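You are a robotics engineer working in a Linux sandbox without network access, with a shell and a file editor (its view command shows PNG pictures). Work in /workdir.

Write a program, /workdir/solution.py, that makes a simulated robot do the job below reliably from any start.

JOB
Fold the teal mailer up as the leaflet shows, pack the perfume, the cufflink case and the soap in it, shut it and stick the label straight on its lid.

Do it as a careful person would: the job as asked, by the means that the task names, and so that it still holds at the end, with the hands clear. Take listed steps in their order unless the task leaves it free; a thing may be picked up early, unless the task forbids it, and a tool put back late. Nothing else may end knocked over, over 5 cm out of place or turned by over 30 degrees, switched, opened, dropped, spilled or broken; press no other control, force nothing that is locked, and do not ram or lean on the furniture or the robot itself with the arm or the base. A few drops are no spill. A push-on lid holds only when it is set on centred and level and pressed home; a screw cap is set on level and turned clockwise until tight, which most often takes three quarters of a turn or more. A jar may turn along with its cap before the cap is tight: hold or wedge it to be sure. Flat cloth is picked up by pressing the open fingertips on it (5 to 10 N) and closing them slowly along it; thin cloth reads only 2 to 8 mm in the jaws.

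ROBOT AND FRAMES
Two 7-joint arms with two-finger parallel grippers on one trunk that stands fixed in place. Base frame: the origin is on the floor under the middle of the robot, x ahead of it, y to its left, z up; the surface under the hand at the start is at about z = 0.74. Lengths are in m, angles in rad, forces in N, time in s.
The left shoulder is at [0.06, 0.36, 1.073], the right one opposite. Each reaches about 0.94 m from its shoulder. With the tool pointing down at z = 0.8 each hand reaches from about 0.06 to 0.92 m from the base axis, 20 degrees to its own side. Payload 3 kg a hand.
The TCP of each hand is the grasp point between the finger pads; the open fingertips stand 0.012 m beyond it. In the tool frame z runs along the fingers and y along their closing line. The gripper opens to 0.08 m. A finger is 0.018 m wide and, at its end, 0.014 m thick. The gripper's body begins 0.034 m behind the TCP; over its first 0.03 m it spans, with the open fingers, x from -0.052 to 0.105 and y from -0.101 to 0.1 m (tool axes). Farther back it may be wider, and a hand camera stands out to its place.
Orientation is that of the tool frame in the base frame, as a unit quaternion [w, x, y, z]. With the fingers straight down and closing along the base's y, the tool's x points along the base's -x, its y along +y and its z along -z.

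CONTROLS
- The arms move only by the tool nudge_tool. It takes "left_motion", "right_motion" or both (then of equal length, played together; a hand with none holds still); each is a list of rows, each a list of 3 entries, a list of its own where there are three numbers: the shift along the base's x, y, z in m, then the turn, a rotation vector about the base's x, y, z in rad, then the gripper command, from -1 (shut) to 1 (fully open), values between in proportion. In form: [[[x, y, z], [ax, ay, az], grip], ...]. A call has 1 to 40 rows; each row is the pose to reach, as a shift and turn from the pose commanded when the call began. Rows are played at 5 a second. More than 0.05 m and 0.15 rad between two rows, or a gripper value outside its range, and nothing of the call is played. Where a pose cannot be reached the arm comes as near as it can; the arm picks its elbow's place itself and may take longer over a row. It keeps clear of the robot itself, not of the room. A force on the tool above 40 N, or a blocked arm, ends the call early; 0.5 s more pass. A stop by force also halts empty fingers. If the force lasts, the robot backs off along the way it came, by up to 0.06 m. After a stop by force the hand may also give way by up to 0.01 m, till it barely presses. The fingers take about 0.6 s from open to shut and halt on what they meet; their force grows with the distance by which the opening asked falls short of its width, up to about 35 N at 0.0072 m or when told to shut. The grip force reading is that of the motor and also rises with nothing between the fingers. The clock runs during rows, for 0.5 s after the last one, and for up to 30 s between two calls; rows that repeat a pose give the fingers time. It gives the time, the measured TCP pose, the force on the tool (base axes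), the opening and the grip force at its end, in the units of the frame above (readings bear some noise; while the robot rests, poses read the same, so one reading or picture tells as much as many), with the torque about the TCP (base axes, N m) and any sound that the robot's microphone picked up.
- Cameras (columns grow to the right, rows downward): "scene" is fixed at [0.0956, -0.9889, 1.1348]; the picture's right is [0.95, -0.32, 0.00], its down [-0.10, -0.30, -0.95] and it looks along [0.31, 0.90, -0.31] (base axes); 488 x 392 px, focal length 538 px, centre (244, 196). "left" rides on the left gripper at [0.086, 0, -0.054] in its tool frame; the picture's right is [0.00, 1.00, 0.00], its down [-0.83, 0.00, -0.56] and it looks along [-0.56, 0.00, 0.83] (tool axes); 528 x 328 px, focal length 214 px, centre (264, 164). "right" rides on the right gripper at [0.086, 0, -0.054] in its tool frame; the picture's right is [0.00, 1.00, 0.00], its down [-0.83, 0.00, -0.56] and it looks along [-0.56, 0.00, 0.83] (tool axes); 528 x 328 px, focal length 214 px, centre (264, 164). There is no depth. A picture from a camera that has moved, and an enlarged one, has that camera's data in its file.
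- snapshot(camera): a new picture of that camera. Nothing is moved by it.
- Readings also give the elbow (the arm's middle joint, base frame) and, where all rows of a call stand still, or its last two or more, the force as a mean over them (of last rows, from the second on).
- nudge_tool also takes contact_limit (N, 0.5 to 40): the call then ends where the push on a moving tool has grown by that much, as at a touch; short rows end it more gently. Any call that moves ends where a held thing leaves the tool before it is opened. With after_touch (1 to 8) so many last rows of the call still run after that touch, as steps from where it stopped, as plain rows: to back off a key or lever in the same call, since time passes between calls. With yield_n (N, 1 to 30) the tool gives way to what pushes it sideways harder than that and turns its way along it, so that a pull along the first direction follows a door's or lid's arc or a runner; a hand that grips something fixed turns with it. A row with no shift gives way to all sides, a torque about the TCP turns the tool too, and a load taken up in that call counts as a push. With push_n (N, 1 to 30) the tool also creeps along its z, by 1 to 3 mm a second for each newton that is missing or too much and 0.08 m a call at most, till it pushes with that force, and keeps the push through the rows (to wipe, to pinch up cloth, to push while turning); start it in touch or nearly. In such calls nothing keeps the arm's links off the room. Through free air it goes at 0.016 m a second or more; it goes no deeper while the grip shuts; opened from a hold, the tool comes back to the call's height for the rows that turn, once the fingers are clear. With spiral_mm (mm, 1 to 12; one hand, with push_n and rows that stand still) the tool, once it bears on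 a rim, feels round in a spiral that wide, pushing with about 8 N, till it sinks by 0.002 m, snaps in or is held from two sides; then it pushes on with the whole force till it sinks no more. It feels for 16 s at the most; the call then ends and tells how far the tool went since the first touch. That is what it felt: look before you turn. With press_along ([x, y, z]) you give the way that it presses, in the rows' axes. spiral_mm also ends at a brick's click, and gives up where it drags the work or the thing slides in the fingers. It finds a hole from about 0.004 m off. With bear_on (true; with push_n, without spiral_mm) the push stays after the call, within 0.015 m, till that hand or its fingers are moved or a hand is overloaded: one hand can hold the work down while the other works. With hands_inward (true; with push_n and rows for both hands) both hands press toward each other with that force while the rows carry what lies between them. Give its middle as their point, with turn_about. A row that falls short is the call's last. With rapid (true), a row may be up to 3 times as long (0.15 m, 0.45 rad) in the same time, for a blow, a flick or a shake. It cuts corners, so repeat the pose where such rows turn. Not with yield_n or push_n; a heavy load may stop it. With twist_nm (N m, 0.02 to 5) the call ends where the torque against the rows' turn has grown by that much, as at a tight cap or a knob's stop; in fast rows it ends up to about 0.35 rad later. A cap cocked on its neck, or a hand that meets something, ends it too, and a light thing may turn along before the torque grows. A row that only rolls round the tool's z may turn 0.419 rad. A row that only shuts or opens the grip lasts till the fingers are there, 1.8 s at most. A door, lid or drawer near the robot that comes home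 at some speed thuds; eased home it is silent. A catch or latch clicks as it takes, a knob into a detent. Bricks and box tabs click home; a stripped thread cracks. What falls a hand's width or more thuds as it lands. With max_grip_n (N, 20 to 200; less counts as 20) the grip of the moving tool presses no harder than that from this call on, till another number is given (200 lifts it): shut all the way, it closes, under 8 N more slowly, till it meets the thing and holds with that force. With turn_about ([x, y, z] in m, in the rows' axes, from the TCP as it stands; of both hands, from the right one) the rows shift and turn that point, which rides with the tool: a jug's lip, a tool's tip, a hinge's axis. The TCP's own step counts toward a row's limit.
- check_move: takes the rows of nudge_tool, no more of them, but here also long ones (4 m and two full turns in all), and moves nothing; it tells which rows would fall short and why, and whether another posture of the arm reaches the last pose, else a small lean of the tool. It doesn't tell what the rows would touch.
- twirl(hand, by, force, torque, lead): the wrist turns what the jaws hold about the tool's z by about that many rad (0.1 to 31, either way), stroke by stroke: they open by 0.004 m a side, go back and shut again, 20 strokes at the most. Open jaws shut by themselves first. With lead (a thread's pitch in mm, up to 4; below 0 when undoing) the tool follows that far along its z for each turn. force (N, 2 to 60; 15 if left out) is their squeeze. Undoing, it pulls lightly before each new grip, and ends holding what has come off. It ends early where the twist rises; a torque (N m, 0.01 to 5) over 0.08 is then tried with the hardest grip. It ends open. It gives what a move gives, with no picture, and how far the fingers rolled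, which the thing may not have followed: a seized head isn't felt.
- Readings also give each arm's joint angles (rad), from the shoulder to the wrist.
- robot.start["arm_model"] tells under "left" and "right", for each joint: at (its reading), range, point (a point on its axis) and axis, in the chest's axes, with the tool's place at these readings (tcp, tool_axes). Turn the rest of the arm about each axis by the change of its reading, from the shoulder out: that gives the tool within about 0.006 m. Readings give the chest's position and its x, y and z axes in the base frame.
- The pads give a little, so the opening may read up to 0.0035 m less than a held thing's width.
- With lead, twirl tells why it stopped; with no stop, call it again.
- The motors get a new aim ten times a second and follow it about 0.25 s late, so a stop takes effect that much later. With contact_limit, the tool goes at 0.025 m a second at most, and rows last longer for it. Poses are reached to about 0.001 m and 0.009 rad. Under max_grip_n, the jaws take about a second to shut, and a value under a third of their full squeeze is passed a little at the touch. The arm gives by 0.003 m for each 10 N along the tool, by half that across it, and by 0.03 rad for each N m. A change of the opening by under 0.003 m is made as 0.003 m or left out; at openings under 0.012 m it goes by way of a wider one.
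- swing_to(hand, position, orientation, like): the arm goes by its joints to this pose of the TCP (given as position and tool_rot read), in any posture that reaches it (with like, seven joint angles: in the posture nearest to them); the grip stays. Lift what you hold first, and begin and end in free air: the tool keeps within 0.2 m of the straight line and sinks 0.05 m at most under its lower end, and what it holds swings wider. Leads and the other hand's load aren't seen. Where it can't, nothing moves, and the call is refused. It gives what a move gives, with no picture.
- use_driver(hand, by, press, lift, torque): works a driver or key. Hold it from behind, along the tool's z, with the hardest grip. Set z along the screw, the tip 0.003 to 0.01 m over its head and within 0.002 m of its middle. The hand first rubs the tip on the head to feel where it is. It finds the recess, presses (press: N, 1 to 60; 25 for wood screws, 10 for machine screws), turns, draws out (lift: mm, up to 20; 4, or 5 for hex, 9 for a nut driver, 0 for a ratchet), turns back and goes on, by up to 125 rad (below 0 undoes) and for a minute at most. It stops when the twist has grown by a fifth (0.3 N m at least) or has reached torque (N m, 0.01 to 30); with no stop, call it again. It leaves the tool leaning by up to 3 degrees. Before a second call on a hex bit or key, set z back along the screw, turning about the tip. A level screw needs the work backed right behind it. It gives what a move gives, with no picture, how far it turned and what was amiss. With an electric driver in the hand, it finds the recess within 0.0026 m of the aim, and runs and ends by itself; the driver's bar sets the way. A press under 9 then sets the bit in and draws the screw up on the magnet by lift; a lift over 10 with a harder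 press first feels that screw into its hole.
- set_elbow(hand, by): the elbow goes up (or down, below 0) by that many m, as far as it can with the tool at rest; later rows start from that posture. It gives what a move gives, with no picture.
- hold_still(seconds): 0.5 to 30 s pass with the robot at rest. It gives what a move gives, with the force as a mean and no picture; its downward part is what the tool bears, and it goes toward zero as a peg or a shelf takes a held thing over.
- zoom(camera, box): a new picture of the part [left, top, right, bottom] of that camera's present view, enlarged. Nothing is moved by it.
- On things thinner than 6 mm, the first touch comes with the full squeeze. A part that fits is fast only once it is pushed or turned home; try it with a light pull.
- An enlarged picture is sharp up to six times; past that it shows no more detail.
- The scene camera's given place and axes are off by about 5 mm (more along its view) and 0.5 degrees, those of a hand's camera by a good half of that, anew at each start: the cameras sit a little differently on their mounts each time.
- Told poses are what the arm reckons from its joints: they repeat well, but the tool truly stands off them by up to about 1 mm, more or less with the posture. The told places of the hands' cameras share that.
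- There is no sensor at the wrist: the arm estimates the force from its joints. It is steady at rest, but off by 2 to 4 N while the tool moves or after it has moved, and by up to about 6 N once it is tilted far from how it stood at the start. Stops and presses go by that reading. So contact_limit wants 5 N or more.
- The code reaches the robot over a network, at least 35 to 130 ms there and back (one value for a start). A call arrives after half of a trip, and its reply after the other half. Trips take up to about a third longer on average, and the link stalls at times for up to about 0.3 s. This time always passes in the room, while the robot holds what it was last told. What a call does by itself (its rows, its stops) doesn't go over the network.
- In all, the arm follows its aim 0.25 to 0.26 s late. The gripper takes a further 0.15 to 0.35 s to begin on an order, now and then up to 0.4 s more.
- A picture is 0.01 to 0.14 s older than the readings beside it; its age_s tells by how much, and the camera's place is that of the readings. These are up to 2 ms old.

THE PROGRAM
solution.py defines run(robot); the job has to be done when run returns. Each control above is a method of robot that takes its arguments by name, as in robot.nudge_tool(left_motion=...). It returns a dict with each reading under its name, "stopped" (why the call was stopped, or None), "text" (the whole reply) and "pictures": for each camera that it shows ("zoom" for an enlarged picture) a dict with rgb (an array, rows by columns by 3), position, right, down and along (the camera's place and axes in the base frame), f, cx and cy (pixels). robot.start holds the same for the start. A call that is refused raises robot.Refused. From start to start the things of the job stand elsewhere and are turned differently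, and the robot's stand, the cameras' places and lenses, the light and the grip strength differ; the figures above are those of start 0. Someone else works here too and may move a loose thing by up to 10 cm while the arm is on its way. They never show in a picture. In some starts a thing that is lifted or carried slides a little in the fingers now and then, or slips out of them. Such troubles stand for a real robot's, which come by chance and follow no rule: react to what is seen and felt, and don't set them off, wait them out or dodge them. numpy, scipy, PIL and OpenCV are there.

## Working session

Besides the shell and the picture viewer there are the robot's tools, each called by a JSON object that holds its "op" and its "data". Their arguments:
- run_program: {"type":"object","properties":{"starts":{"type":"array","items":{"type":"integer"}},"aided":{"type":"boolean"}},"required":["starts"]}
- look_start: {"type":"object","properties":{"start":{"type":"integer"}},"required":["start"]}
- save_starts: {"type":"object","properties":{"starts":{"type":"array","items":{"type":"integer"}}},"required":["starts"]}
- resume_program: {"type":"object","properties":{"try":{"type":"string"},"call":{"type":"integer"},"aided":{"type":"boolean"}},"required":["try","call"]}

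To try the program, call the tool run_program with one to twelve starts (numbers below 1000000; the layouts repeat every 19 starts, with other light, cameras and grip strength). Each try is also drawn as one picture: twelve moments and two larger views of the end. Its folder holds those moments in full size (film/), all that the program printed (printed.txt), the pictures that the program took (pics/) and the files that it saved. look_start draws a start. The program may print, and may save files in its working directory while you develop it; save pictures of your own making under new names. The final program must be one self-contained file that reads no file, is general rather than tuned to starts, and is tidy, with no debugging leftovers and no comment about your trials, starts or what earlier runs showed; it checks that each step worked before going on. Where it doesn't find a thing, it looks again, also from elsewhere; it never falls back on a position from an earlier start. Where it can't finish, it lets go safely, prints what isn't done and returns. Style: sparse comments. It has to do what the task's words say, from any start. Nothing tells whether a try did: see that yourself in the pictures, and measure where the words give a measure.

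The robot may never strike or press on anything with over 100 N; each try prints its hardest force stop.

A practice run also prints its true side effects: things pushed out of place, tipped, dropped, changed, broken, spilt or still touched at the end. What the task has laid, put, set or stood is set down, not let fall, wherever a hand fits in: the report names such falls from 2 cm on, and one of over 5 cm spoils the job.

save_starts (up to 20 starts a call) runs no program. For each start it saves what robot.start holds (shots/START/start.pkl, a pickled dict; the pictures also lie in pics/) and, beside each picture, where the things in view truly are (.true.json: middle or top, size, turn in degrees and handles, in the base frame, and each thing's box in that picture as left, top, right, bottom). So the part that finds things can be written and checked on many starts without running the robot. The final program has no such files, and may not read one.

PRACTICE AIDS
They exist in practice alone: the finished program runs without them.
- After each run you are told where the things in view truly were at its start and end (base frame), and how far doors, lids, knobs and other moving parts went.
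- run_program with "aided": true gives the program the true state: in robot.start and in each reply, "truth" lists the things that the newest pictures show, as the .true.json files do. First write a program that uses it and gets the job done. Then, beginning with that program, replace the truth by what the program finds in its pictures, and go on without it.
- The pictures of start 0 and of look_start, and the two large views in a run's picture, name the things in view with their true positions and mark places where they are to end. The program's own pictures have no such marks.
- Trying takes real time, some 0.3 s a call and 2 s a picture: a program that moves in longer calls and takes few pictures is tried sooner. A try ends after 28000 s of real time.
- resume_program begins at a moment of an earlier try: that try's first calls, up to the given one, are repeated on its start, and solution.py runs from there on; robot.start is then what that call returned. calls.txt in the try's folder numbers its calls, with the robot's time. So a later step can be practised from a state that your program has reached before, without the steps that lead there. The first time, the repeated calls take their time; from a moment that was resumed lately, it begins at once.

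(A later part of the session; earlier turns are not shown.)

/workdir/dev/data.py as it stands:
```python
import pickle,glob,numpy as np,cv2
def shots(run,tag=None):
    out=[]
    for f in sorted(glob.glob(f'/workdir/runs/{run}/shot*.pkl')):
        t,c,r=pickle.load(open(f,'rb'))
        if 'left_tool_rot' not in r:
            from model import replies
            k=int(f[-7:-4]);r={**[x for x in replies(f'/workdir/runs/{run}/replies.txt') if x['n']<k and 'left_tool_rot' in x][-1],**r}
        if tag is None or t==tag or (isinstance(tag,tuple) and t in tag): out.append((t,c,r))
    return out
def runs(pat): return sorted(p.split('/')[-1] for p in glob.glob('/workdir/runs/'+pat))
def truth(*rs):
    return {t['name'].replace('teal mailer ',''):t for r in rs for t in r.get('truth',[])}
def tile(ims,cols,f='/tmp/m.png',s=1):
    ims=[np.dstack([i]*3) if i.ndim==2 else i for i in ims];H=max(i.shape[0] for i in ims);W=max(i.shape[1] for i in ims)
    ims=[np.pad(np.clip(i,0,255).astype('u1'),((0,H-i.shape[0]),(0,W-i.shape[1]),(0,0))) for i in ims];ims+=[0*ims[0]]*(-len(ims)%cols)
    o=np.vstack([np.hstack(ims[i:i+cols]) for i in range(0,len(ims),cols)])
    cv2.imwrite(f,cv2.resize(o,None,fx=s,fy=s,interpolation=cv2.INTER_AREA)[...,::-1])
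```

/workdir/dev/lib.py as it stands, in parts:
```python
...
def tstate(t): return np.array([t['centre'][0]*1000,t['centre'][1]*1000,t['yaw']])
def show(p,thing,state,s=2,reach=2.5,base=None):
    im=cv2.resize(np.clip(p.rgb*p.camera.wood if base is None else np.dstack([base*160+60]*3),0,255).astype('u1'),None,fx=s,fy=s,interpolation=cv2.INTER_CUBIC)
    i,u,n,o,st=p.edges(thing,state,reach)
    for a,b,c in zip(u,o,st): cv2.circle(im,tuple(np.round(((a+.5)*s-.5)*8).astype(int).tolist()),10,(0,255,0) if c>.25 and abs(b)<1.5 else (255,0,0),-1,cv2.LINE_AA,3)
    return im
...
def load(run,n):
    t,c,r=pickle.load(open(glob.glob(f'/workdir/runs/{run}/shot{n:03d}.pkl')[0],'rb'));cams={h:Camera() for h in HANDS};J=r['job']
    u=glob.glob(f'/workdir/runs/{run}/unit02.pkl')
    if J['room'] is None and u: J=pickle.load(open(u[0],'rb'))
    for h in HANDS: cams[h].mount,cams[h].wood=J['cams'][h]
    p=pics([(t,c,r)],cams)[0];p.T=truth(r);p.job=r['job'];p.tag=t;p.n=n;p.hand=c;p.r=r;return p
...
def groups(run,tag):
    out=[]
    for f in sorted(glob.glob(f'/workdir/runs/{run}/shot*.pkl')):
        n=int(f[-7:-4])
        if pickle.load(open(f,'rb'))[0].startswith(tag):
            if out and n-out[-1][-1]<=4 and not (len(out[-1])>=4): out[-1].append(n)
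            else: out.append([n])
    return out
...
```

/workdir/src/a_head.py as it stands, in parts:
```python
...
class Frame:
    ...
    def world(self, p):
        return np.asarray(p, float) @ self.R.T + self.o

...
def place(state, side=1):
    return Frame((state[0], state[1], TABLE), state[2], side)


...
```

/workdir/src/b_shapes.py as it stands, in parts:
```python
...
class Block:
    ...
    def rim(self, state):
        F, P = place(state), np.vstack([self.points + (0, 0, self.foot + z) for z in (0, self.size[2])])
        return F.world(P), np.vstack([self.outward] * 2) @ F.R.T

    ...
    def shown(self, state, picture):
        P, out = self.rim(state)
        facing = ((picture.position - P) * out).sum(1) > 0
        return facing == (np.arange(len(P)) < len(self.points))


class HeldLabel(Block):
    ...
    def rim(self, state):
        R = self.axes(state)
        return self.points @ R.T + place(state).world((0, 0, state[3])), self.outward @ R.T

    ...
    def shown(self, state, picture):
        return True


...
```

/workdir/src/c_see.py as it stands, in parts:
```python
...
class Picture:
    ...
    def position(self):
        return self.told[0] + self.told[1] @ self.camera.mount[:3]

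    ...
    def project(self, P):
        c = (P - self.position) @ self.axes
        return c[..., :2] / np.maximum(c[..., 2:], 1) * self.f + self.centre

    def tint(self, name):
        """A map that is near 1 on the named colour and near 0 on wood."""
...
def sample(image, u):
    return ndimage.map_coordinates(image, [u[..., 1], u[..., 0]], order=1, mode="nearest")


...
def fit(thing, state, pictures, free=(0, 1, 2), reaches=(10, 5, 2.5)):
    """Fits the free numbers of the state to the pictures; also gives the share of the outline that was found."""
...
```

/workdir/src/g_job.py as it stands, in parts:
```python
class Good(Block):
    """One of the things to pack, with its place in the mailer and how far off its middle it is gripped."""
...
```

```bash
cd /workdir && ./lg 076_start1 16 16 200 | head -20; cat dev/lib.py; cat dev/hooks.py
```

```text
#### unit 16 the soap could not be pa call 343
  >find soap 630,399,-90 match=0.65 share=0.36 0.4,0.2,-0.3
  >find soap 631,386,-90 match=0.64 share=0.34 1.0,-13.0,-0.3
  !! Stopped the soap has moved
  >look 490,60,-90 share=0.81 ov=0.69 err=-0.1,0.1,0.1
  >find soap 630,399,-90 match=0.60 share=0.43 0.1,0.2,0.1
  >find soap 639,391,-180 match=0.60 share=0.27 9.0,-8.2,-89.5
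  !! Stopped the soap has moved
  >look 490,60,-90 share=0.82 ov=0.69 err=-0.2,0.1,0.1
  >find soap 631,399,-90 match=0.65 share=0.36 0.7,0.2,0.3
  >find soap 639,391,-179 match=0.62 share=0.34 9.1,-8.4,-89.3
  !! Stopped the soap has moved
  >look 490,60,-90 share=0.81 ov=0.70 err=-0.1,0.2,0.2
  >find soap 631,399,-91 match=0.64 share=0.27 0.6,0.3,-0.7
  >find soap 631,386,-90 match=0.61 share=0.34 1.1,-13.2,0.3
  !! Stopped the soap has moved
  >look 490,60,-90 share=0.81 ov=0.70 err=0.0,-0.0,0.1
  >find soap 630,399,-90 match=0.60 share=0.39 0.3,0.3,0.4
  >find soap 639,391,-179 match=0.62 share=0.25 8.9,-8.2,-89.2
  !! Stopped the soap has moved
import glob as _g
for _f in sorted(_g.glob('/workdir/src/*.py')): exec(compile(open(_f).read(),_f,'exec'))
from data import *
np.set_printoptions(precision=1,suppress=True,linewidth=200)
def pose_of(r,h):
    w,x,y,z=r[h+'_tool_rot'];return Pose(np.array(r[h+'_position'])*1000,Rot.from_quat([x,y,z,w]).as_matrix(),r[h+'_width']*1000)
def pics(S,cams):
    return [Picture(r['pictures'][c],cams[c],[P for h in HANDS for P in hand_hulls(pose_of(r,h))[4*(h==c):]]) for t,c,r in S]
def tstate(t): return np.array([t['centre'][0]*1000,t['centre'][1]*1000,t['yaw']])
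def show(p,thing,state,s=2,reach=2.5,base=None):
    im=cv2.resize(np.clip(p.rgb*p.camera.wood if base is None else np.dstack([base*160+60]*3),0,255).astype('u1'),None,fx=s,fy=s,interpolation=cv2.INTER_CUBIC)
    i,u,n,o,st=p.edges(thing,state,reach)
    for a,b,c in zip(u,o,st): cv2.circle(im,tuple(np.round(((a+.5)*s-.5)*8).astype(int).tolist()),10,(0,255,0) if c>.25 and abs(b)<1.5 else (255,0,0),-1,cv2.LINE_AA,3)
    return im
TN={'front':'front wall','back':'back wall','lid':'lid','tuck':'tuck flap'}
for _h in HANDS:
    for _a,_b in(('front ear','front ear'),('back ear','back ear'),('outer','outer wall'),('top','wall top'),('inner','inner wall'),('wing','lid wing')): TN[f'{_h} {_a}']=f'{_h} {_b}'
def ab(n): return ''.join(w[0] for w in TN[n].split()).upper() if n!='lid' else 'LID'
def load(run,n):
    t,c,r=pickle.load(open(glob.glob(f'/workdir/runs/{run}/shot{n:03d}.pkl')[0],'rb'));cams={h:Camera() for h in HANDS};J=r['job']
    u=glob.glob(f'/workdir/runs/{run}/unit02.pkl')
    if J['room'] is None and u: J=pickle.load(open(u[0],'rb'))
    for h in HANDS: cams[h].mount,cams[h].wood=J['cams'][h]
    p=pics([(t,c,r)],cams)[0];p.T=truth(r);p.job=r['job'];p.tag=t;p.n=n;p.hand=c;p.r=r;return p
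def true_state(T):
    m=Mailer();m.state[:3]=tstate(T['teal mailer'])
    for a,b in TN.items():
        if b in T: m[a]=T[b]['now']
    return m.state
def groups(run,tag):
    out=[]
    for f in sorted(glob.glob(f'/workdir/runs/{run}/shot*.pkl')):
        n=int(f[-7:-4])
        if pickle.load(open(f,'rb'))[0].startswith(tag):
            if out and n-out[-1][-1]<=4 and not (len(out[-1])>=4): out[-1].append(n)
            else: out.append([n])
    return out
def raw(p): return np.clip(p.rgb*p.camera.wood,0,255)


# ---- dev hooks
import pickle as _pk, sys as _sys, time as _time, traceback as _tb, base64 as _b64
_TN={'front':'front wall','back':'back wall','lid':'lid','tuck':'tuck flap'}
for _h in HANDS:
    for _a,_b in(('front ear','front ear'),('back ear','back ear'),('outer','outer wall'),('top','wall top'),('inner','inner wall'),('wing','lid wing')): _TN[f'{_h} {_a}']=f'{_h} {_b}'
def _ab(n): return ''.join(w[0] for w in n.split()).upper() if n!='lid' else 'LID'
def _v(x,d=0): return ','.join(f'{a:.{d}f}' for a in np.ravel(x))
def _ts(t): return np.r_[np.array(t['centre'])*1000,t['yaw'],t['tilt']]
class _Done(Exception): pass
_CHEAT=False
class _Rec:
    def __init__(s,r):
        s.r=r;s.start=r.start;s.Refused=r.Refused;s.n=_RESUME['n'] if _RESUME else 0;s.f=open('replies.txt','w');s.l=open('log.txt','w');s.T={};s.seen={};s.t=0;s.job=None;s.note(r.start)
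    def log(s,*a): print(*a,file=s.l,flush=True)
    def note(s,o):
        new={t['name'].replace('teal mailer ',''):t for t in o.get('truth',[])};s.T.update(new);out=''
        s.fresh=getattr(s,'fresh') | set(new) if 'fresh' in s.__dict__ else set()
        for n,t in s.T.items():
            v=np.array([t['now']]) if 'now' in t else _ts(t) if 'tilt' in t else None
            if v is not None and np.abs(v-s.seen.get(n,0)).max()>1.6: s.seen[n]=v;out+=f" {_ab(n) if 'now' in t else n.split()[-1]}={_v(v)}"
        return out
    def __getattr__(s,k):
        def f(**kw):
            fr=_sys._getframe(1)
            while fr.f_code.co_name in('play','move','go','visit','views','picture','<listcomp>','g'): fr=fr.f_back
            where=f'{fr.f_code.co_name}+{fr.f_lineno-fr.f_code.co_firstlineno}'
            s.n+=1
            try: o=getattr(s.r,k)(**kw)
            except s.Refused as e: s.log(s.n,where,'!! REFUSED',k,e);raise
            s.f.write(f'== {s.n} {k}\n'+o.get('text','')+'\n');s.f.flush()
            if k=='snapshot':
                _pk.dump((where,kw['camera'],{**{a:b for a,b in s.job.arms.reply.items() if a!='pictures'},**o,'truth':list(s.T.values()),'job':_state(s.job)}),open(f'shot{s.n:03d}.pkl','wb'));d=s.note(o)
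                if d: s.log(s.n,'shot',d)
            else:
                s.t=o['time_s'];x=' | '.join(l[:110] for l in o['text'].split('\n') if not l.startswith(('stops so far','time_s','left_','right_','chest','left joints allow','right joints allow')))
                F=' '.join(f"{h[0]}F={_v(o[h+'_wrist_force'])}" for h in HANDS if np.linalg.norm(o[h+'_wrist_force'])>7)
                s.log(s.n,f'{s.t:.0f}s',where if k=='nudge_tool' else k,F,s.note(o),'!! '+x if x else '')
            return o
        return f
def _state(j):
    r=j.room
    return _pk.loads(_pk.dumps(dict(n=j.robot.n,cams={h:(c.mount,c.wood) for h,c in j.cameras.items()},mailer=j.mailer.state,blocks=[(b.state,b.foot,b.size) for b in j.goods+[j.label]],
        room=r and (r.front,r.left,np.r_[r.leaflet.o[:2],r.leaflet.yaw]),spots={k:s.spot for k,s in j.stages.items()},pinching=j.pinching,aim={h:(q.p,q.R,q.w) for h,q in j.arms.aim.items()})))
def _restore(j,S):
    for h,c in j.cameras.items(): c.mount,c.wood=S['cams'][h]
    j.mailer.state=S['mailer'].copy();j.pinching=S['pinching'];j.arms.aim={h:Pose(*q) for h,q in S['aim'].items()}
    for b,v in zip(j.goods+[j.label],S['blocks']): b.state,b.foot,b.size=v
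    for h,u in (('left',10),('right',13)):
        if S['i']>u: j.mailer.lock(h)
    j.room=Room(*S['room'],j.label)
    if S['spots']:
        _plan(j)
        for k,s in S['spots'].items(): j.stages[k].spot=s
_plan=Job.plan;_U=dict(i=0,depth=0,trail=[]);_Q={}
def _unit(name):
    f=getattr(Job,name)
    def g(j,*a,**kw):
        R=j.robot;top=not _U['depth']
        if top:
            _U['i']+=1
            if _RESUME and _U['i']<_RESUME['i']: return
            if _RESUME and _U['i']==_RESUME['i']:
                _restore(j,_RESUME)
                if _U['i']>13: _U['depth']+=1;j.look();_U['depth']-=1
            if _U['i']>_UNTIL: raise _Done()
            tag=getattr(a[0],'__name__',str(a[0])[:24]) if a else name;_U['tag']=f"{_U['i']}:{tag}"
            R.log(f"#### unit {_U['i']} {tag} call {R.n}");_pk.dump({**_state(j),'i':_U['i']},open(f"unit{_U['i']:02d}.pkl",'wb'))
        _U['depth']+=1;t0=_time.process_time()
        if name=='look': R.fresh=set()
        try: return f(j,*a,**kw)
        finally:
            _U['depth']-=1;T=R.T;m=j.mailer
            if name in('look','survey'):
                s=f"  >{name} {_v(m.state[:3])} share={_Q.get('fit',0):.2f} ov={_Q.get('overlap',0):.2f} cpu={_time.process_time()-t0:.1f}"
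                if 'teal mailer' in T:
                    s+=' err='+_v(wrap(m.state[:3]-_ts(T['teal mailer'])[[0,1,3]]),1)+''.join(f" {_ab(b)}:{m[a]:.0f}/{T[b]['now']:.0f}" for a,b in _TN.items() if b in T and abs(m[a]-T[b]['now'])>5)
                else: s+=''.join(f' {_ab(b)}={m[a]:.0f}' for a,b in _TN.items() if abs(m[a])>3)
                R.log(s)
                if name=='look' and 'teal mailer' in T and _CHEAT:
                    tr=_ts(T['teal mailer'])[[0,1,3]]
                    if np.abs(wrap(m.state[:3]-tr)).max()>3.5: m.state[:3]=tr;R.log('  !! CHEAT pose')
                    for a,b in _TN.items():
                        if b in R.fresh and abs(m[a]-T[b]['now'])>14: m[a]=T[b]['now'];R.log('  !! CHEAT',a)
            if name=='survey' and j.room: R.log('  room',j.room.front,j.room.left,_v(_state(j)['room'][2]),f"cal={_Q['calibrate']:.2f} lines={_Q['table_lines']:.2f}",*[_v(c.mount,1) for c in j.cameras.values()])
            if name=='plan': R.log('  spots',*[f'{k}:{_v(s.spot[:2])}({s.cost(s.spot[None,:2])[0]:.0f})' for k,s in j.stages.items()],f'cpu={_time.process_time()-t0:.1f}')
            if name=='find':
                b=a[0];R.log(f"  >find {b.name} {_v(b.state) if b.state is not None else ''} match={_Q['search']:.2f} share={_Q.get('fit',0):.2f}",_v(wrap(b.state-_ts(T[b.name])[[0,1,3]],180),1) if b.name in T and b.state is not None else '')
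    setattr(Job,name,g)
for _n in('survey','plan','clear_space','look','fold','lock','retry','stick','find'): _unit(_n)
def _spy(name):
    f=globals()[name]
    def g(*a,**kw):
        o=f(*a,**kw)
        if name=='fit' and isinstance(a[0],HeldLabel): _U['R'].log('  >held',_v(o[0],1),f'{o[1]:.2f}')
        _Q[name]=o[0]/o[1] if name=='overlap' else o[-1] if isinstance(o,tuple) else o;return o
    globals()[name]=g
for _n in('fit','overlap','search','calibrate','table_lines'): _spy(_n)
_run,_init=run,Job.__init__
def _init2(j,robot): _init(j,robot);robot.job=j
Job.__init__=_init2
def run(robot):
    R=_U['R']=_Rec(robot)
    def init(s,*a): R.log('  !!',type(s).__name__,str(a[0])[:70])
    Trouble.__init__=init
    try: _run(R)
    except _Done: pass
    except Exception: R.log(_tb.format_exc());print(_tb.format_exc()[-300:])
    print(_U.get('tag'),f't={R.t:.0f}')
```

```bash
cd /workdir && cat dev/t_goods.py; cat src/b_shapes.py | head -90; grep -n "shot\|find soap" runs/076_start0/log.txt | tail -8; ls runs/076_start0 | tail -30 | tr '\n' ' '
```

```text
from lib import *
import sys
GOODS=lambda:[Good("perfume", "pink", (80, 30, 22), (-36, 2, 90)),Good("cufflink case", "black", (50, 40, 20), (23, 19, 0), 10),Good("soap", "yellow", (52, 36, 18), (23, -23, 0))]
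def f(b,P,allowed):
    st,match=search(overhead(P,b.tint,.6*b.size[2]),ringed([rectangle(*b.size[:2])],12),range(-180,0,6),allowed)
    st,share=max((fit(b,st+(0,0,t),P) for t in(0,45,90,-45)),key=lambda f:f[1]);return st,match,share
res={}
for run in sum((runs(a) for a in sys.argv[1:]),[]):
    for tag,n in [('wide',g[0]) for g in groups(run,'survey')[:1]]+[('sight',n) for g in groups(run,'sight') for n in g]:
        p=load(run,n);u=glob.glob(f'runs/{run}/unit*.pkl');room=Room(*(pickle.load(open(sorted(u)[-1],'rb'))['room'] or (244,500,(706,120,-81))),None)
        for b in GOODS():
            if b.name not in p.T: continue
            t=tstate(p.T[b.name]);ok=(room.inside(grid(0))>0)&(grid(0)[...,0]<800);d=np.linalg.norm(grid(0)[...,:2]-t[:2],axis=-1)
            kind='wide' if p.position[2]>1050 else 'near'
            if sample(p.clear,p.project(b.rim(t)[0])).min()>.9 and (kind=='wide' or np.linalg.norm(p.position[:2]-t[:2])<130) and p.T[b.name]['centre'][2]<.7525:
                s,m,sh=f(b,[p],ok&(d<60));res.setdefault((b.name,kind),[]).append((*np.abs(wrap(s-t,180)),m,sh,run,n))
            s,m,sh=f(b,[p],ok&(d>75));res.setdefault((b.name,'false'),[]).append((0,0,0,m,sh,run,n))
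np.set_printoptions(precision=2)
for k,v in sorted(res.items()):
    A=np.array([x[:5] for x in v])
    if k[1]=='false': print(k,len(v),[(round(float(x[3]),2),round(float(x[4]),2),x[5][1:],x[6]) for x in sorted(v,key=lambda x:-x[3]-x[4])[:3]])
    else: print(k,len(v),'max err',A[:,:3].max(0),'mean',A[:,:3].mean(0),'match',np.sort(A[:,3])[:3],'share',np.sort(A[:,4])[:3],v[A[:,4].argmin()][5:])


def mirrored(half):
    return half + [(-x, y) for x, y in half[::-1]]


def rectangle(a, b):
    return mirrored([(a / 2, -b / 2), (a / 2, b / 2)])


def blank_panels():
    """name: (parent, hinge point, hinge axis, outline) of the flat blank; x runs right, y toward the lid."""
    panels = {"base": (None, (0, 0), (1, 0), rectangle(181.4, 118)),
              "front": ("base", (0, -59), (-1, 0), mirrored([(87.5, -119.8), (87.5, -59)])),
              "back": ("base", (0, 59), (1, 0), mirrored([(87.5, 59), (87.5, 120)])),
              "lid": ("back", (0, 120), (1, 0), mirrored([(79.5, 120), (79.5, 234.5)])),
              "tuck": ("lid", (0, 234.5), (1, 0), mirrored([(75, 234.5), (75, 270), (69, 282.5), (55, 288.7)]))}
    ear = [(87.5, 62), (142, 62), (142, 102), (117, 115.7), (87.5, 117.7)]
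    for s, n in ((1, "right "), (-1, "left ")):
        for name, parent, hinge, outline in (
                ("front ear", "front", 87.5, [(x, -y) for x, y in ear[::-1]]),
                ("back ear", "back", 87.5, ear),
                ("outer", "base", 90.7, [(90.7, -60), (152, -60), (152, 60), (90.7, 60)]),
                ("top", n + "outer", 152, [(152, -56), (158.5, -56), (158.5, 56), (152, 56)]),
                ("inner", n + "top", 158.5, [(158.5, -56), (217.5, -53), (217.5, 53), (158.5, 56)]),
                ("wing", "lid", 79.5, [(79.5, 121.5), (98.5, 129), (108.5, 137.5), (122, 155), (131.3, 171), (131.3, 209.5), (79.5, 227.5)])):
            panels[n + name] = (parent, (s * hinge, 0), (0, -s), [(s * x, y) for x, y in outline[::s]])
    return panels


def border(outline, gap):
    """Points along an anticlockwise outline, and the outward direction at each."""
    points, outward = [], []
    for a, b in zip(np.array(outline, float), np.roll(outline, -1, 0)):
        length = np.linalg.norm(b - a)
        n = max(1, int(length / gap))
        points += [(*(a + (b - a) * (i + 0.5) / n), 0) for i in range(n)]
        outward += [((b - a)[1] / length, (a - b)[0] / length, 0)] * n
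    return np.array(points), np.array(outward)


def box_gap(P, middle, half):
    d = np.abs(P - middle) - half
    return np.linalg.norm(np.maximum(d, 0), axis=-1) + np.minimum(d.max(-1), 0)


class Block:
    """An upright box; its state is x, y and yaw."""

    bleed = 0

    def __init__(self, name, tint, size, foot=0.0, state=None):
        self.name, self.tint, self.size, self.foot, self.state = name, tint, size, foot, state
        self.points, self.outward = border(rectangle(*size[:2]), 4)

    def frame(self):
        return place(self.state)

    def gap(self, P, state=None):
        return box_gap(place(self.state if state is None else state).local(P), 0, np.multiply(self.size, (0.5, 0.5, 1)))

    def rim(self, state):
        F, P = place(state), np.vstack([self.points + (0, 0, self.foot + z) for z in (0, self.size[2])])
        return F.world(P), np.vstack([self.outward] * 2) @ F.R.T

    def tangents(self, state):
        return np.cross(self.rim(state)[1], (0, 0, 1))

    def shown(self, state, picture):
        P, out = self.rim(state)
        facing = ((picture.position - P) * out).sum(1) > 0
        return facing == (np.arange(len(P)) < len(self.points))


class HeldLabel(Block):
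    """The label in the air; its state is x, y, yaw, height, pitch and roll."""

    def __init__(self, label):
        super().__init__(label.name, label.tint, label.size)

    def axes(self, state):
        return rot("z", state[2]) @ rot("x", state[4]) @ rot("y", state[5])

    def rim(self, state):
        R = self.axes(state)
        return self.points @ R.T + place(state).world((0, 0, state[3])), self.outward @ R.T

    def tangents(self, state):
        return np.cross(self.outward, (0, 0, 1)) @ self.axes(state).T

377:  >find soap 422,439,-89 match=0.61 share=0.45 0.6,-0.4,-0.5
380:  >find soap 412,430,-178 match=0.58 share=0.41 -9.3,-8.9,-88.9
391:  >find soap 421,439,-90 match=0.60 share=0.39 0.4,-0.4,-0.7
394:  >find soap 412,430,-178 match=0.58 share=0.18 -8.8,-8.8,-89.0
406:  >find soap 421,439,-90 match=0.62 share=0.39 0.4,-0.4,-0.8
409:  >find soap 412,431,-179 match=0.53 share=0.25 -9.1,-8.4,-89.5
420:  >find soap 422,439,-90 match=0.61 share=0.41 0.7,-0.4,-0.7
423:  >find soap 412,431,-178 match=0.55 share=0.32 -9.1,-8.4,-89.3
shot433.pkl shot437.pkl shot440.pkl shot443.pkl shot444.pkl shot446.pkl shot449.pkl shot453.pkl shot456.pkl shot459.pkl shot460.pkl shot462.pkl shot465.pkl solution.py unit01.pkl unit02.pkl unit03.pkl unit04.pkl unit05.pkl unit06.pkl unit07.pkl unit08.pkl unit09.pkl unit10.pkl unit11.pkl unit12.pkl unit13.pkl unit14.pkl unit15.pkl unit16.pkl 
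```

```bash
cd /workdir && cat > /tmp/a.py <<'E'
from lib import *
ims=[]
for run in ('076_start0','076_start1'):
    n=groups(run,'pick')[-1][-1]
    p=load(run,n);b=Good("soap", "yellow", (52, 36, 18), (23, -24, 0));t=tstate(p.T['soap'])
    print(run,n,p.T['soap'],fit(b,t,[p]),t)
    ims+=[show(p,b,t,1.5),show(p,b,t,1.5,base=p.tint('yellow'))]
tile(ims,2)
E
./py /tmp/a.py
```

```text
076_start0 456 {'name': 'soap', 'centre': [0.421, 0.439, 0.749], 'size': [0.052, 0.036, 0.018], 'yaw': 91.0, 'tilt': 0, 'foot_top_z': [0.74, 0.758]} (array([421.5, 439.2,  90.9]), np.float64(0.7272727272727273)) [421. 439.  91.]
076_start1 447 {'name': 'soap', 'centre': [0.63, 0.399, 0.749], 'size': [0.052, 0.036, 0.018], 'yaw': -90.0, 'tilt': 0, 'foot_top_z': [0.74, 0.758]} (array([631.1, 399.4, -90.6]), np.float64(0.9772727272727273)) [630. 399. -90.]
```

View /tmp/m.png

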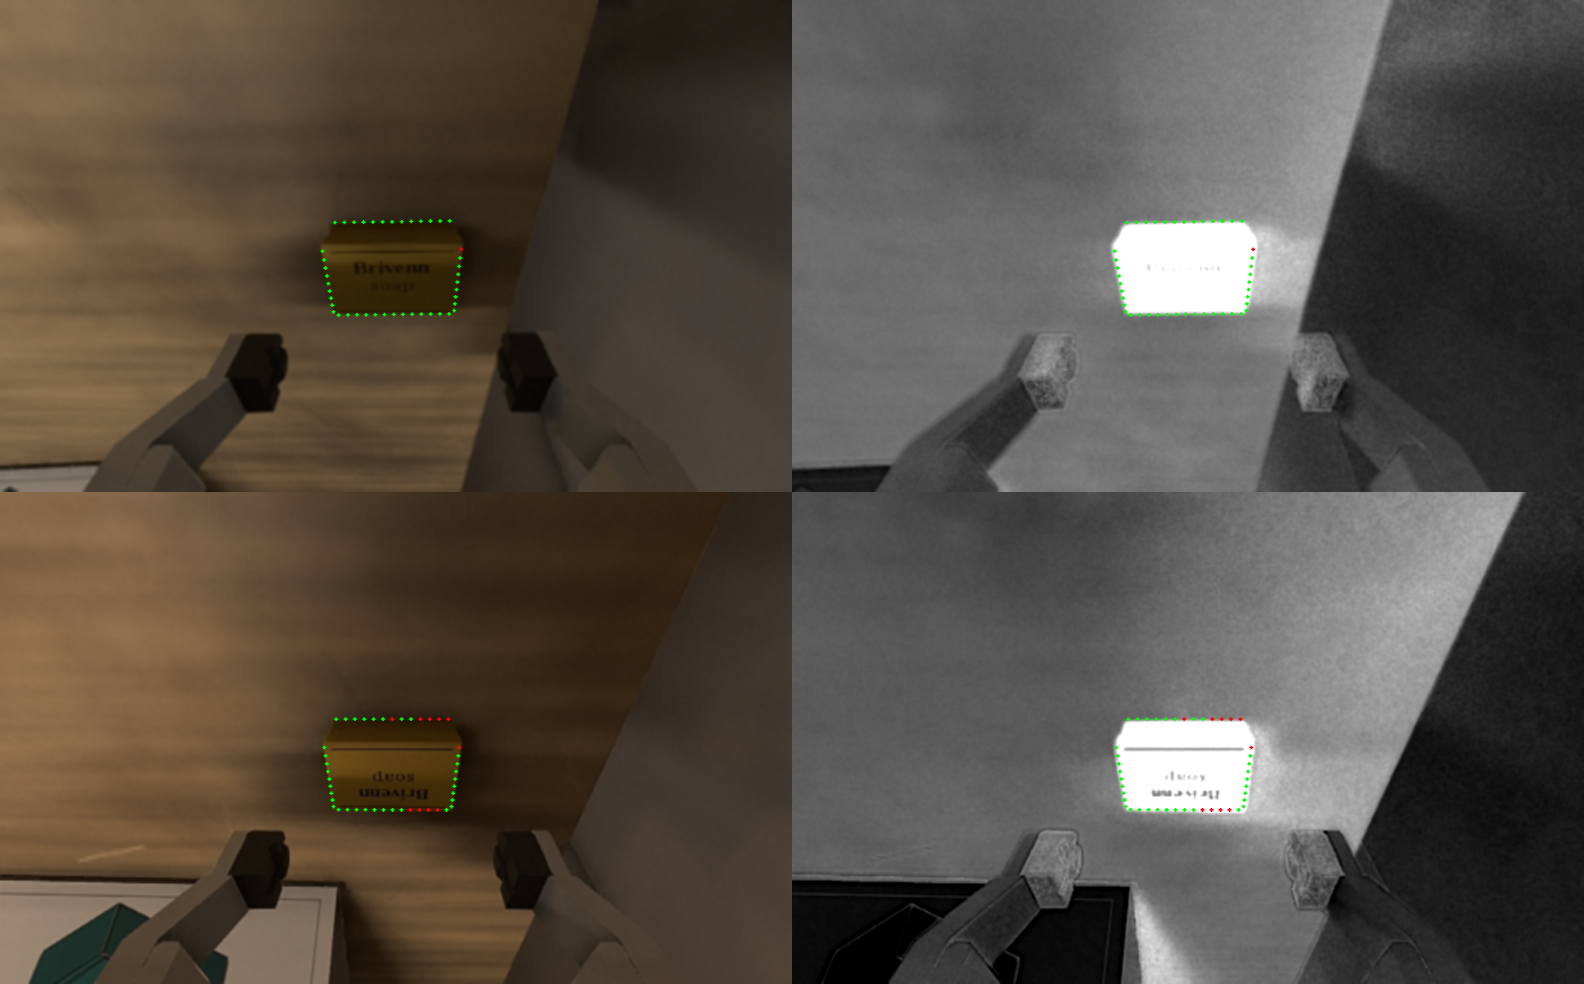

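```bash
cd /workdir && cat > /tmp/a.py <<'E'
from lib import *
import sys
out={}
for run in runs('074')+runs('075')+runs('076')+runs('073')+runs('072'):
  for tag in ('survey','sight','seen_from','pick'):
    for g in groups(run,tag)[:(1 if tag=='survey' else 6)]:
        p=load(run,g[0])
        for b in (Good("perfume", "pink", (80, 30, 22), (-36, 2, 90)),Good("soap", "yellow", (52, 36, 18), (23, -23, 0))):
            if b.name not in p.T: continue
            t=tstate(p.T[b.name]);F=place(t)
            if sample(p.clear,p.project(b.rim(t)[0])).min()<.9 or p.T[b.name]['centre'][2]>.7525: continue
            if tag!='survey' and np.linalg.norm(p.position[:2]-t[:2])>130: continue
            ins=sample(p.tint(b.tint),p.project(F.world(b.points*.7+(0,0,b.size[2]))))
            P,o=b.rim(t);s=b.shown(t,p);ring=sample(p.tint(b.tint),p.project((P+8*o)[s]))
            out.setdefault((b.name,tag),[]).append((np.median(ins),np.median(ring),np.percentile(ring,90)))
np.set_printoptions(precision=2)
for k,v in out.items():
    v=np.array(v);print(k,len(v),'in',np.percentile(v[:,0],(0,10,50,100)),'ring',np.percentile(v[:,1],(0,50,90,100)),'ring90',np.percentile(v[:,2],(50,90,100)),'diff',(v[:,0]-v[:,1]).min())
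E
./py /tmp/a.py
```

```text
(no output)
```

```bash
cd /workdir && cat dev/data.py; ls runs | tail -40 | tr '\n' ' '; df -h /workdir | tail -1
```

```text
import pickle,glob,numpy as np,cv2
def shots(run,tag=None):
    out=[]
    for f in sorted(glob.glob(f'/workdir/runs/{run}/shot*.pkl')):
        t,c,r=pickle.load(open(f,'rb'))
        if 'left_tool_rot' not in r:
            from model import replies
            k=int(f[-7:-4]);r={**[x for x in replies(f'/workdir/runs/{run}/replies.txt') if x['n']<k and 'left_tool_rot' in x][-1],**r}
        if tag is None or t==tag or (isinstance(tag,tuple) and t in tag): out.append((t,c,r))
    return out
def runs(pat): return sorted(p.split('/')[-1] for p in glob.glob('/workdir/runs/'+pat))
def truth(*rs):
    return {t['name'].replace('teal mailer ',''):t for r in rs for t in r.get('truth',[])}
def tile(ims,cols,f='/tmp/m.png',s=1):
    ims=[np.dstack([i]*3) if i.ndim==2 else i for i in ims];H=max(i.shape[0] for i in ims);W=max(i.shape[1] for i in ims)
    ims=[np.pad(np.clip(i,0,255).astype('u1'),((0,H-i.shape[0]),(0,W-i.shape[1]),(0,0))) for i in ims];ims+=[0*ims[0]]*(-len(ims)%cols)
    o=np.vstack([np.hstack(ims[i:i+cols]) for i in range(0,len(ims),cols)])
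    cv2.imwrite(f,cv2.resize(o,None,fx=s,fy=s,interpolation=cv2.INTER_AREA)[...,::-1])
063_start43 063_start62 063_start8 064_start8 065_start8 066_start0 066_start12 066_start14 066_start30 066_start6 066_start8 067_start0 067_start12 067_start14 067_start30 067_start6 067_start7 068_start30 069_start30 070_start30 071_start30 072_start30 073_start30 074_start13 074_start16 074_start18 074_start2 074_start3 074_start4 074_start5 074_start9 075_start9 076_start0 076_start1 076_start10 076_start15 076_start17 076_start3 076_start7 076_start8 /dev/vda        252G  3.6G   78G   5% /
```

```bash
cd /workdir && sed -i "s/runs('074')+runs('075')+runs('076')+runs('073')+runs('072')/runs('07[46]*')+runs('067*')/" /tmp/a.py && time ./py /tmp/a.py
```

```text
('perfume', 'survey') 22 in [0.78 0.86 0.99 1.16] ring [-0.17 -0.    0.04  0.05] ring90 [0.02 0.09 0.1 ] diff 0.9408249
('soap', 'survey') 17 in [0.83 0.86 1.13 1.41] ring [-0.07  0.13  0.28  0.33] ring90 [0.2  0.34 0.44] diff 0.8185158
('soap', 'sight') 15 in [0.95 1.13 1.28 1.46] ring [-0.02  0.15  0.34  0.38] ring90 [0.61 0.82 0.86] diff 0.9264493
('perfume', 'sight') 23 in [0.91 1.   1.15 1.28] ring [-0.14  0.02  0.12  0.14] ring90 [0.21 0.49 0.6 ] diff 1.029622
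('soap', 'pick') 19 in [0.99 1.31 1.52 1.78] ring [-0.    0.26  0.42  0.46] ring90 [0.66 0.84 0.93] diff 0.9596213
('perfume', 'pick') 27 in [0.53 0.94 1.14 1.3 ] ring [-0.21  0.01  0.06  0.14] ring90 [0.16 0.35 0.87] diff 0.47133037
('perfume', 'seen_from') 17 in [0.89 0.96 1.04 1.24] ring [-0.2  -0.05  0.08  0.1 ] ring90 [0.19 0.4  0.49] diff 1.0103972
('soap', 'seen_from') 15 in [0.95 1.12 1.32 1.68] ring [0.02 0.23 0.39 0.47] ring90 [0.6  0.84 0.88] diff 0.90305656
real	0m5.686s
user	0m3.366s
sys	0m0.978s
```

```bash
cd /workdir && ./lg 076_start3 5 5 170 | head -70
```

```text
#### unit 5 lift call 60
63 97s shove+10 rF=2,-4,6  mailer=436,-119,741,-83,0 
  >look 436,-121,-84 share=0.95 ov=0.94 err=-0.3,-2.5,-0.7
71 111s shove+10   mailer=420,-14,741,-91,0 
  >look 419,-15,-91 share=0.96 ov=0.94 err=0.2,-2.4,0.2
80 127s feel_edge+4 lF=4,9,1 rF=-2,-6,22  
81 133s lift_back+17 rF=-1,-6,22  LLW=22 
82 135s lift_back+18   mailer=425,-17,742,-94,0 LLW=28 !! stopped in row 10 (right hand): at 40 N 
  !! Stopped stopped in row 10 (right hand): the force on the tool passed its limit
83 140s withdraw+11   LLW=23 
  >look 425,-20,-95 share=0.96 ov=0.95 err=0.7,-1.9,0.2
90 156s shove+10   mailer=421,-18,741,-90,0 
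  >look 421,-20,-90 share=0.96 ov=0.94 err=0.6,-2.0,0.1
99 176s lift_back+18 rF=-2,-3,22  mailer=426,-20,742,-93,0 LID=5 LLW=40 
101 182s lift_back+20 rF=-2,-3,22  LLW=45 
  >look 425,-22,-92 share=0.95 ov=0.94 err=-0.1,-2.6,0.0
110 206s lift_back+18 rF=-2,-5,23  LID=2 LLW=86 
112 212s lift_back+20 rF=-1,-4,22  LLW=50 
  >look 427,-22,-93 share=0.95 ov=0.94 err=-0.2,-2.1,0.1
120 231s lift_back+15 rF=-4,-5,24  LID=0 
121 236s lift_back+18 rF=-2,-4,23  mailer=429,-20,741,-94,0 LID=2 LLW=83 
123 242s lift_back+20 rF=-1,-2,22  LLW=52 
  >look 428,-23,-94 share=0.96 ov=0.94 err=0.1,-2.6,0.3
  !! Trouble the mailer's back would not fold
```

```bash
cd /workdir && ./lg 076_start7 8 10 190 | head -80
```

```text
#### unit 8 fold_ears call 145
146 273s pinch_wall+3   BW=82 
147 276s pinch_wall+5   BW=79 FW=90 
148 279s pinch_wall+6 rF=-3,1,9  mailer=509,50,742,-90,0 BW=78 
  >look 511,50,-89 share=0.88 ov=0.94 err=1.6,-0.2,0.5
156 293s fold_ears+9 rF=-2,2,7  BW=85 LLW=59 LBE=80 
157 295s fold_ears+10 rF=-1,2,7  LLW=34 LBE=40 
158 296s fold_ears+6   BW=82 
160 301s fold_ears+9 rF=-2,0,7  LFE=82 
161 302s fold_ears+10 rF=-2,0,7  LFE=41 
163 313s fold_ears+14 rF=-2,-1,7  BW=74 LFE=93 LBE=91 
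164 315s fold_ears+15   LFE=75 LBE=72 
  >look 511,48,-90 share=0.86 ov=0.94 err=1.4,-0.5,0.2
#### unit 9 curl_side call 169
172 332s feel_edge+4 lF=0,9,-1 rF=-2,-4,8  mailer=510,48,742,-90,0 
173 335s curl_side+10   LIW=39 
174 345s curl_side+11   mailer=510,41,748,-90,1 LFE=86 LOW=52 LIW=34 
175 348s curl_side+11   mailer=509,39,745,-90,2 LFE=83 FW=88 LOW=42 
176 350s look+8   BW=71 
178 353s look+10   LOW=40 
  >look 513,39,-90 share=0.81 ov=0.92 err=4.0,0.2,0.3 LFE:91/83
#### unit 10 left call 180
```

```bash
cd /workdir && cat lg; ./lg 076_start7 10 11 190 | head -50; ./lg 076_start17 8 11 190 | head -50
```

```text
#!/bin/bash
# ./lg run from_unit to_unit : log without bare moves
f=$(ls -d /workdir/runs/$1)/log.txt; sed -n "/^#### unit ${2:-1} /,/^#### unit ${3:-99} /p" $f | grep -v '^[0-9]* [0-9]*s [a-z_+0-9]* *\([lr]F=[-0-9,]* *\)\?$' | sed 's/cpu=[0-9.]* //;s/the force on the tool passed its limit //;s/(the readings.*//' | cut -c1-${4:-170}
#### unit 10 left call 180
183 363s lock_side+14   LOW=48 LWT=4 LIW=42 
184 366s lock_side+15   LFE=89 LBE=88 LOW=87 LWT=6 LIW=54 
185 368s lock_side+16   LBE=91 LOW=90 LWT=12 LIW=74 
186 370s free_wall+3   mailer=512,35,741,-90,0 LBE=89 LOW=88 LWT=9 LIW=68 
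188 377s lock_side+23   mailer=506,36,741,-94,0 LID=3 LLW=12 
189 380s lock_side+24   TF=12 BW=87 LLW=32 FW=86 LOW=90 LWT=-1 LIW=145 !! stopped in row 12 (left hand): at 42 N 
  !! Stopped stopped in row 12 (left hand): 
190 384s withdraw+11   mailer=493,35,741,-102,0 LID=1 TF=0 BW=85 LFE=85 LLW=28 LBE=85 LOW=62 LWT=4 LIW=92 
191 388s withdraw+11   mailer=486,35,741,-105,0 BW=82 LFE=82 LLW=25 LBE=80 LOW=50 LIW=79 
  >look 488,34,-105 share=0.79 ov=0.88 err=2.1,-0.9,-0.2 LFE:87/82 LWT:34/4 LIW:50/79
203 407s pinch_wall+5   mailer=488,33,742,-105,0 BW=80 LFE=86 FW=90 
204 408s pinch_wall+6   mailer=509,49,741,-90,0 BW=77 
  >look 511,49,-90 share=0.81 ov=0.92 err=1.9,-0.2,0.0 LWT:34/4 LIW:49/78
210 417s lock_side+12 rF=-3,1,6  LOW=48 
212 421s lock_side+14   LBE=75 
213 425s lock_side+15   BW=73 LFE=89 LBE=89 LOW=88 
214 426s lock_side+16 rF=-3,-1,7  LOW=90 
215 428s free_wall+3   mailer=512,24,742,-89,0 LFE=86 FW=85 LBE=81 LOW=67 LIW=88 
216 432s lock_side+22   mailer=514,12,741,-89,0 LFE=83 LBE=74 LOW=53 LIW=85 !! stopped in row 18 (right hand): at 54 N 
  !! Stopped stopped in row 18 (right hand): the force on the tool passed its limit
217 435s withdraw+11   LBE=73 LOW=50 LIW=79 
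  >look 515,10,-89 share=0.87 ov=0.89 err=1.2,-0.7,0.2 LWT:64/4 LIW:16/79
230 459s pinch_wall+5   mailer=514,10,742,-89,0 LFE=86 FW=89 
231 461s pinch_wall+6 rF=-2,-2,7  mailer=510,50,741,-90,0 BW=72 
  >look 512,52,-90 share=0.83 ov=0.93 err=1.7,1.7,-0.3 LFE:93/86 LBE:82/73 LWT:64/3 LIW:12/79
237 470s lock_side+12 rF=-2,0,8  LOW=49 
240 478s lock_side+15   LFE=89 LBE=88 LOW=86 
241 479s lock_side+16   LOW=88 LIW=81 
242 481s free_wall+3   mailer=512,17,741,-88,0 LFE=84 FW=85 LBE=77 LOW=60 LIW=83 
243 486s lock_side+22 rF=7,-8,17  mailer=503,20,741,-92,0 LID=3 TF=10 BW=58 LBE=72 LOW=57 LIW=86 
244 489s lock_side+23   mailer=504,15,742,-91,0 LID=6 TF=2 BW=88 LFE=82 LLW=11 LBE=85 LOW=53 
245 491s lock_side+24   mailer=512,7,742,-92,0 LID=5 BW=90 LFE=87 LLW=40 LBE=87 LOW=47 LWT=7 LIW=113 !! stopped in row 8 (left hand): at 48 N 
  !! Stopped stopped in row 8 (left hand): a
246 495s withdraw+11   mailer=510,7,742,-91,0 LID=3 LFE=83 LLW=33 LOW=56 LIW=109 
247 498s withdraw+11   mailer=507,8,741,-90,0 LID=1 BW=81 LFE=82 LBE=79 LOW=50 LWT=4 LIW=80 
  >look 509,7,-90 share=0.87 ov=0.87 err=1.8,-0.7,-0.5 LWT:79/4 LIW:1/80
258 516s pinch_wall+5   BW=79 LFE=86 FW=90 
259 518s pinch_wall+6   mailer=509,50,742,-90,0 BW=77 
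  >look 511,53,-90 share=0.83 ov=0.92 err=2.3,2.7,-0.1 LWT:79/4 LIW:-5/78
265 527s lock_side+12   LOW=48 
267 531s lock_side+14 rF=-4,0,6  LBE=75 
268 534s lock_side+15   BW=73 LFE=89 LBE=88 LOW=85 
269 535s lock_side+16   LIW=82 
270 537s free_wall+3   mailer=512,22,742,-89,0 LFE=85 FW=85 LBE=79 LOW=62 LIW=86 
271 542s lock_side+22   mailer=513,15,741,-89,0 LFE=83 LBE=74 LOW=53 !! stopped in row 18 (right hand): at 44 N 
  !! Stopped stopped in row 18 (right hand): the force on the tool passed its limit
272 545s withdraw+11   LBE=73 LOW=50 LIW=79 
  >look 515,13,-89 share=0.84 ov=0.89 err=1.9,-0.6,-0.2 LWT:64/4 LIW:17/79
  !! Trouble the mailer's left outer would not fold
#### unit 8 fold_ears call 149
150 290s pinch_wall+3   BW=82 
152 294s pinch_wall+5   BW=79 FW=90 
153 296s pinch_wall+6 rF=-3,2,9  mailer=450,-8,741,-90,0 BW=76 
  >look 451,-6,-90 share=0.91 ov=0.93 err=0.9,2.0,0.3
161 309s fold_ears+9 rF=-1,1,9  LLW=54 LBE=77 BW=84 
162 311s fold_ears+10 rF=-1,-0,8  LLW=25 LBE=38 
163 312s fold_ears+6 rF=-1,-0,8  BW=82 
165 317s fold_ears+9 rF=-2,2,11  LFE=78 
166 318s fold_ears+10 rF=-2,2,10  LFE=39 
168 329s fold_ears+14 rF=-2,2,10  LBE=87 BW=75 LFE=88 
169 331s fold_ears+15 rF=0,-1,9  LBE=70 LFE=74 
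172 338s look+10 rF=-0,-0,7  LID=-1 
  >look 452,-7,-90 share=0.90 ov=0.93 err=0.9,1.0,0.0
#### unit 9 curl_side call 174
178 351s curl_side+10 rF=-3,0,7  LIW=38 
179 362s curl_side+11 rF=0,-1,7  LBE=77 LIW=28 LOW=59 LFE=87 
180 364s curl_side+11 rF=-2,4,7  LBE=70 LIW=30 LOW=44 
181 366s look+8 rF=-2,2,7  BW=71 LFE=86 
  >look 452,-6,-89 share=0.92 ov=0.90 err=0.6,2.1,0.5
#### unit 10 left call 185
188 378s lock_side+14   LIW=39 LWT=3 LOW=49 
189 381s lock_side+15   LBE=88 LIW=50 LOW=86 LFE=89 
190 383s lock_side+16   LIW=66 LWT=9 LOW=90 
191 385s free_wall+3   LIW=67 FW=87 
193 392s lock_side+23   mailer=446,-8,741,-93,0 LLW=10 LID=2 
194 395s lock_side+24   mailer=444,-9,742,-95,0 LLW=25 TF=9 LIW=142 BW=88 LWT=-1 !! stopped in row 12 (left hand): at 44 N 
  !! Stopped stopped in row 12 (left hand): 
195 399s withdraw+11   mailer=435,-11,741,-99,0 LLW=20 TF=0 LBE=85 LIW=89 LWT=4 LOW=60 LFE=84 
196 402s withdraw+11   mailer=428,-10,741,-101,0 LLW=19 LBE=80 LIW=77 BW=82 LOW=49 LFE=82 
201 410s look+10   FW=84 
  >look 429,-9,-101 share=0.85 ov=0.87 err=1.0,1.1,0.1 LWT:49/3 LIW:30/77
209 424s pinch_wall+5   BW=79 LFE=86 FW=90 
210 426s pinch_wall+6   mailer=449,-7,741,-90,0 BW=77 
  >look 450,-4,-90 share=0.84 ov=0.92 err=0.2,2.6,0.1 LWT:49/3 LIW:27/77
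216 435s lock_side+12 rF=-3,4,7  LOW=48 
217 436s lock_side+14 rF=-2,4,7  LBE=75 
218 440s lock_side+15   LBE=88 LOW=85 LFE=89 
219 442s lock_side+16   LIW=80 LOW=87 
220 444s free_wall+3   mailer=452,-31,742,-89,0 LBE=80 LIW=85 BW=73 LOW=65 LFE=86 FW=85 
221 448s lock_side+22   mailer=454,-42,741,-89,0 LID=0 LBE=74 LOW=52 LFE=82 !! stopped in row 18 (right hand): at 49 N 
  !! Stopped stopped in row 18 (right hand): the force on the tool passed its limit
222 451s withdraw+11   LIW=77 LOW=50 
  >look 456,-41,-88 share=0.88 ov=0.89 err=2.0,1.6,-0.4 LWT:64/3 LIW:15/77
235 474s pinch_wall+5   mailer=456,-44,742,-88,0 LFE=86 FW=90 
  >look 458,-42,-88 share=0.83 ov=0.93 err=0.5,2.4,-0.4 LFE:96/86 LBE:79/72 LWT:64/3 LIW:10/77
242 485s lock_side+12 rF=-4,2,10  LOW=48 
243 486s lock_side+14 rF=-2,2,9  LBE=71 
244 490s lock_side+15 rF=-1,2,8  LBE=88 LOW=85 LFE=89 
245 491s lock_side+16 rF=-1,2,8  LIW=82 BW=70 LOW=87 
```

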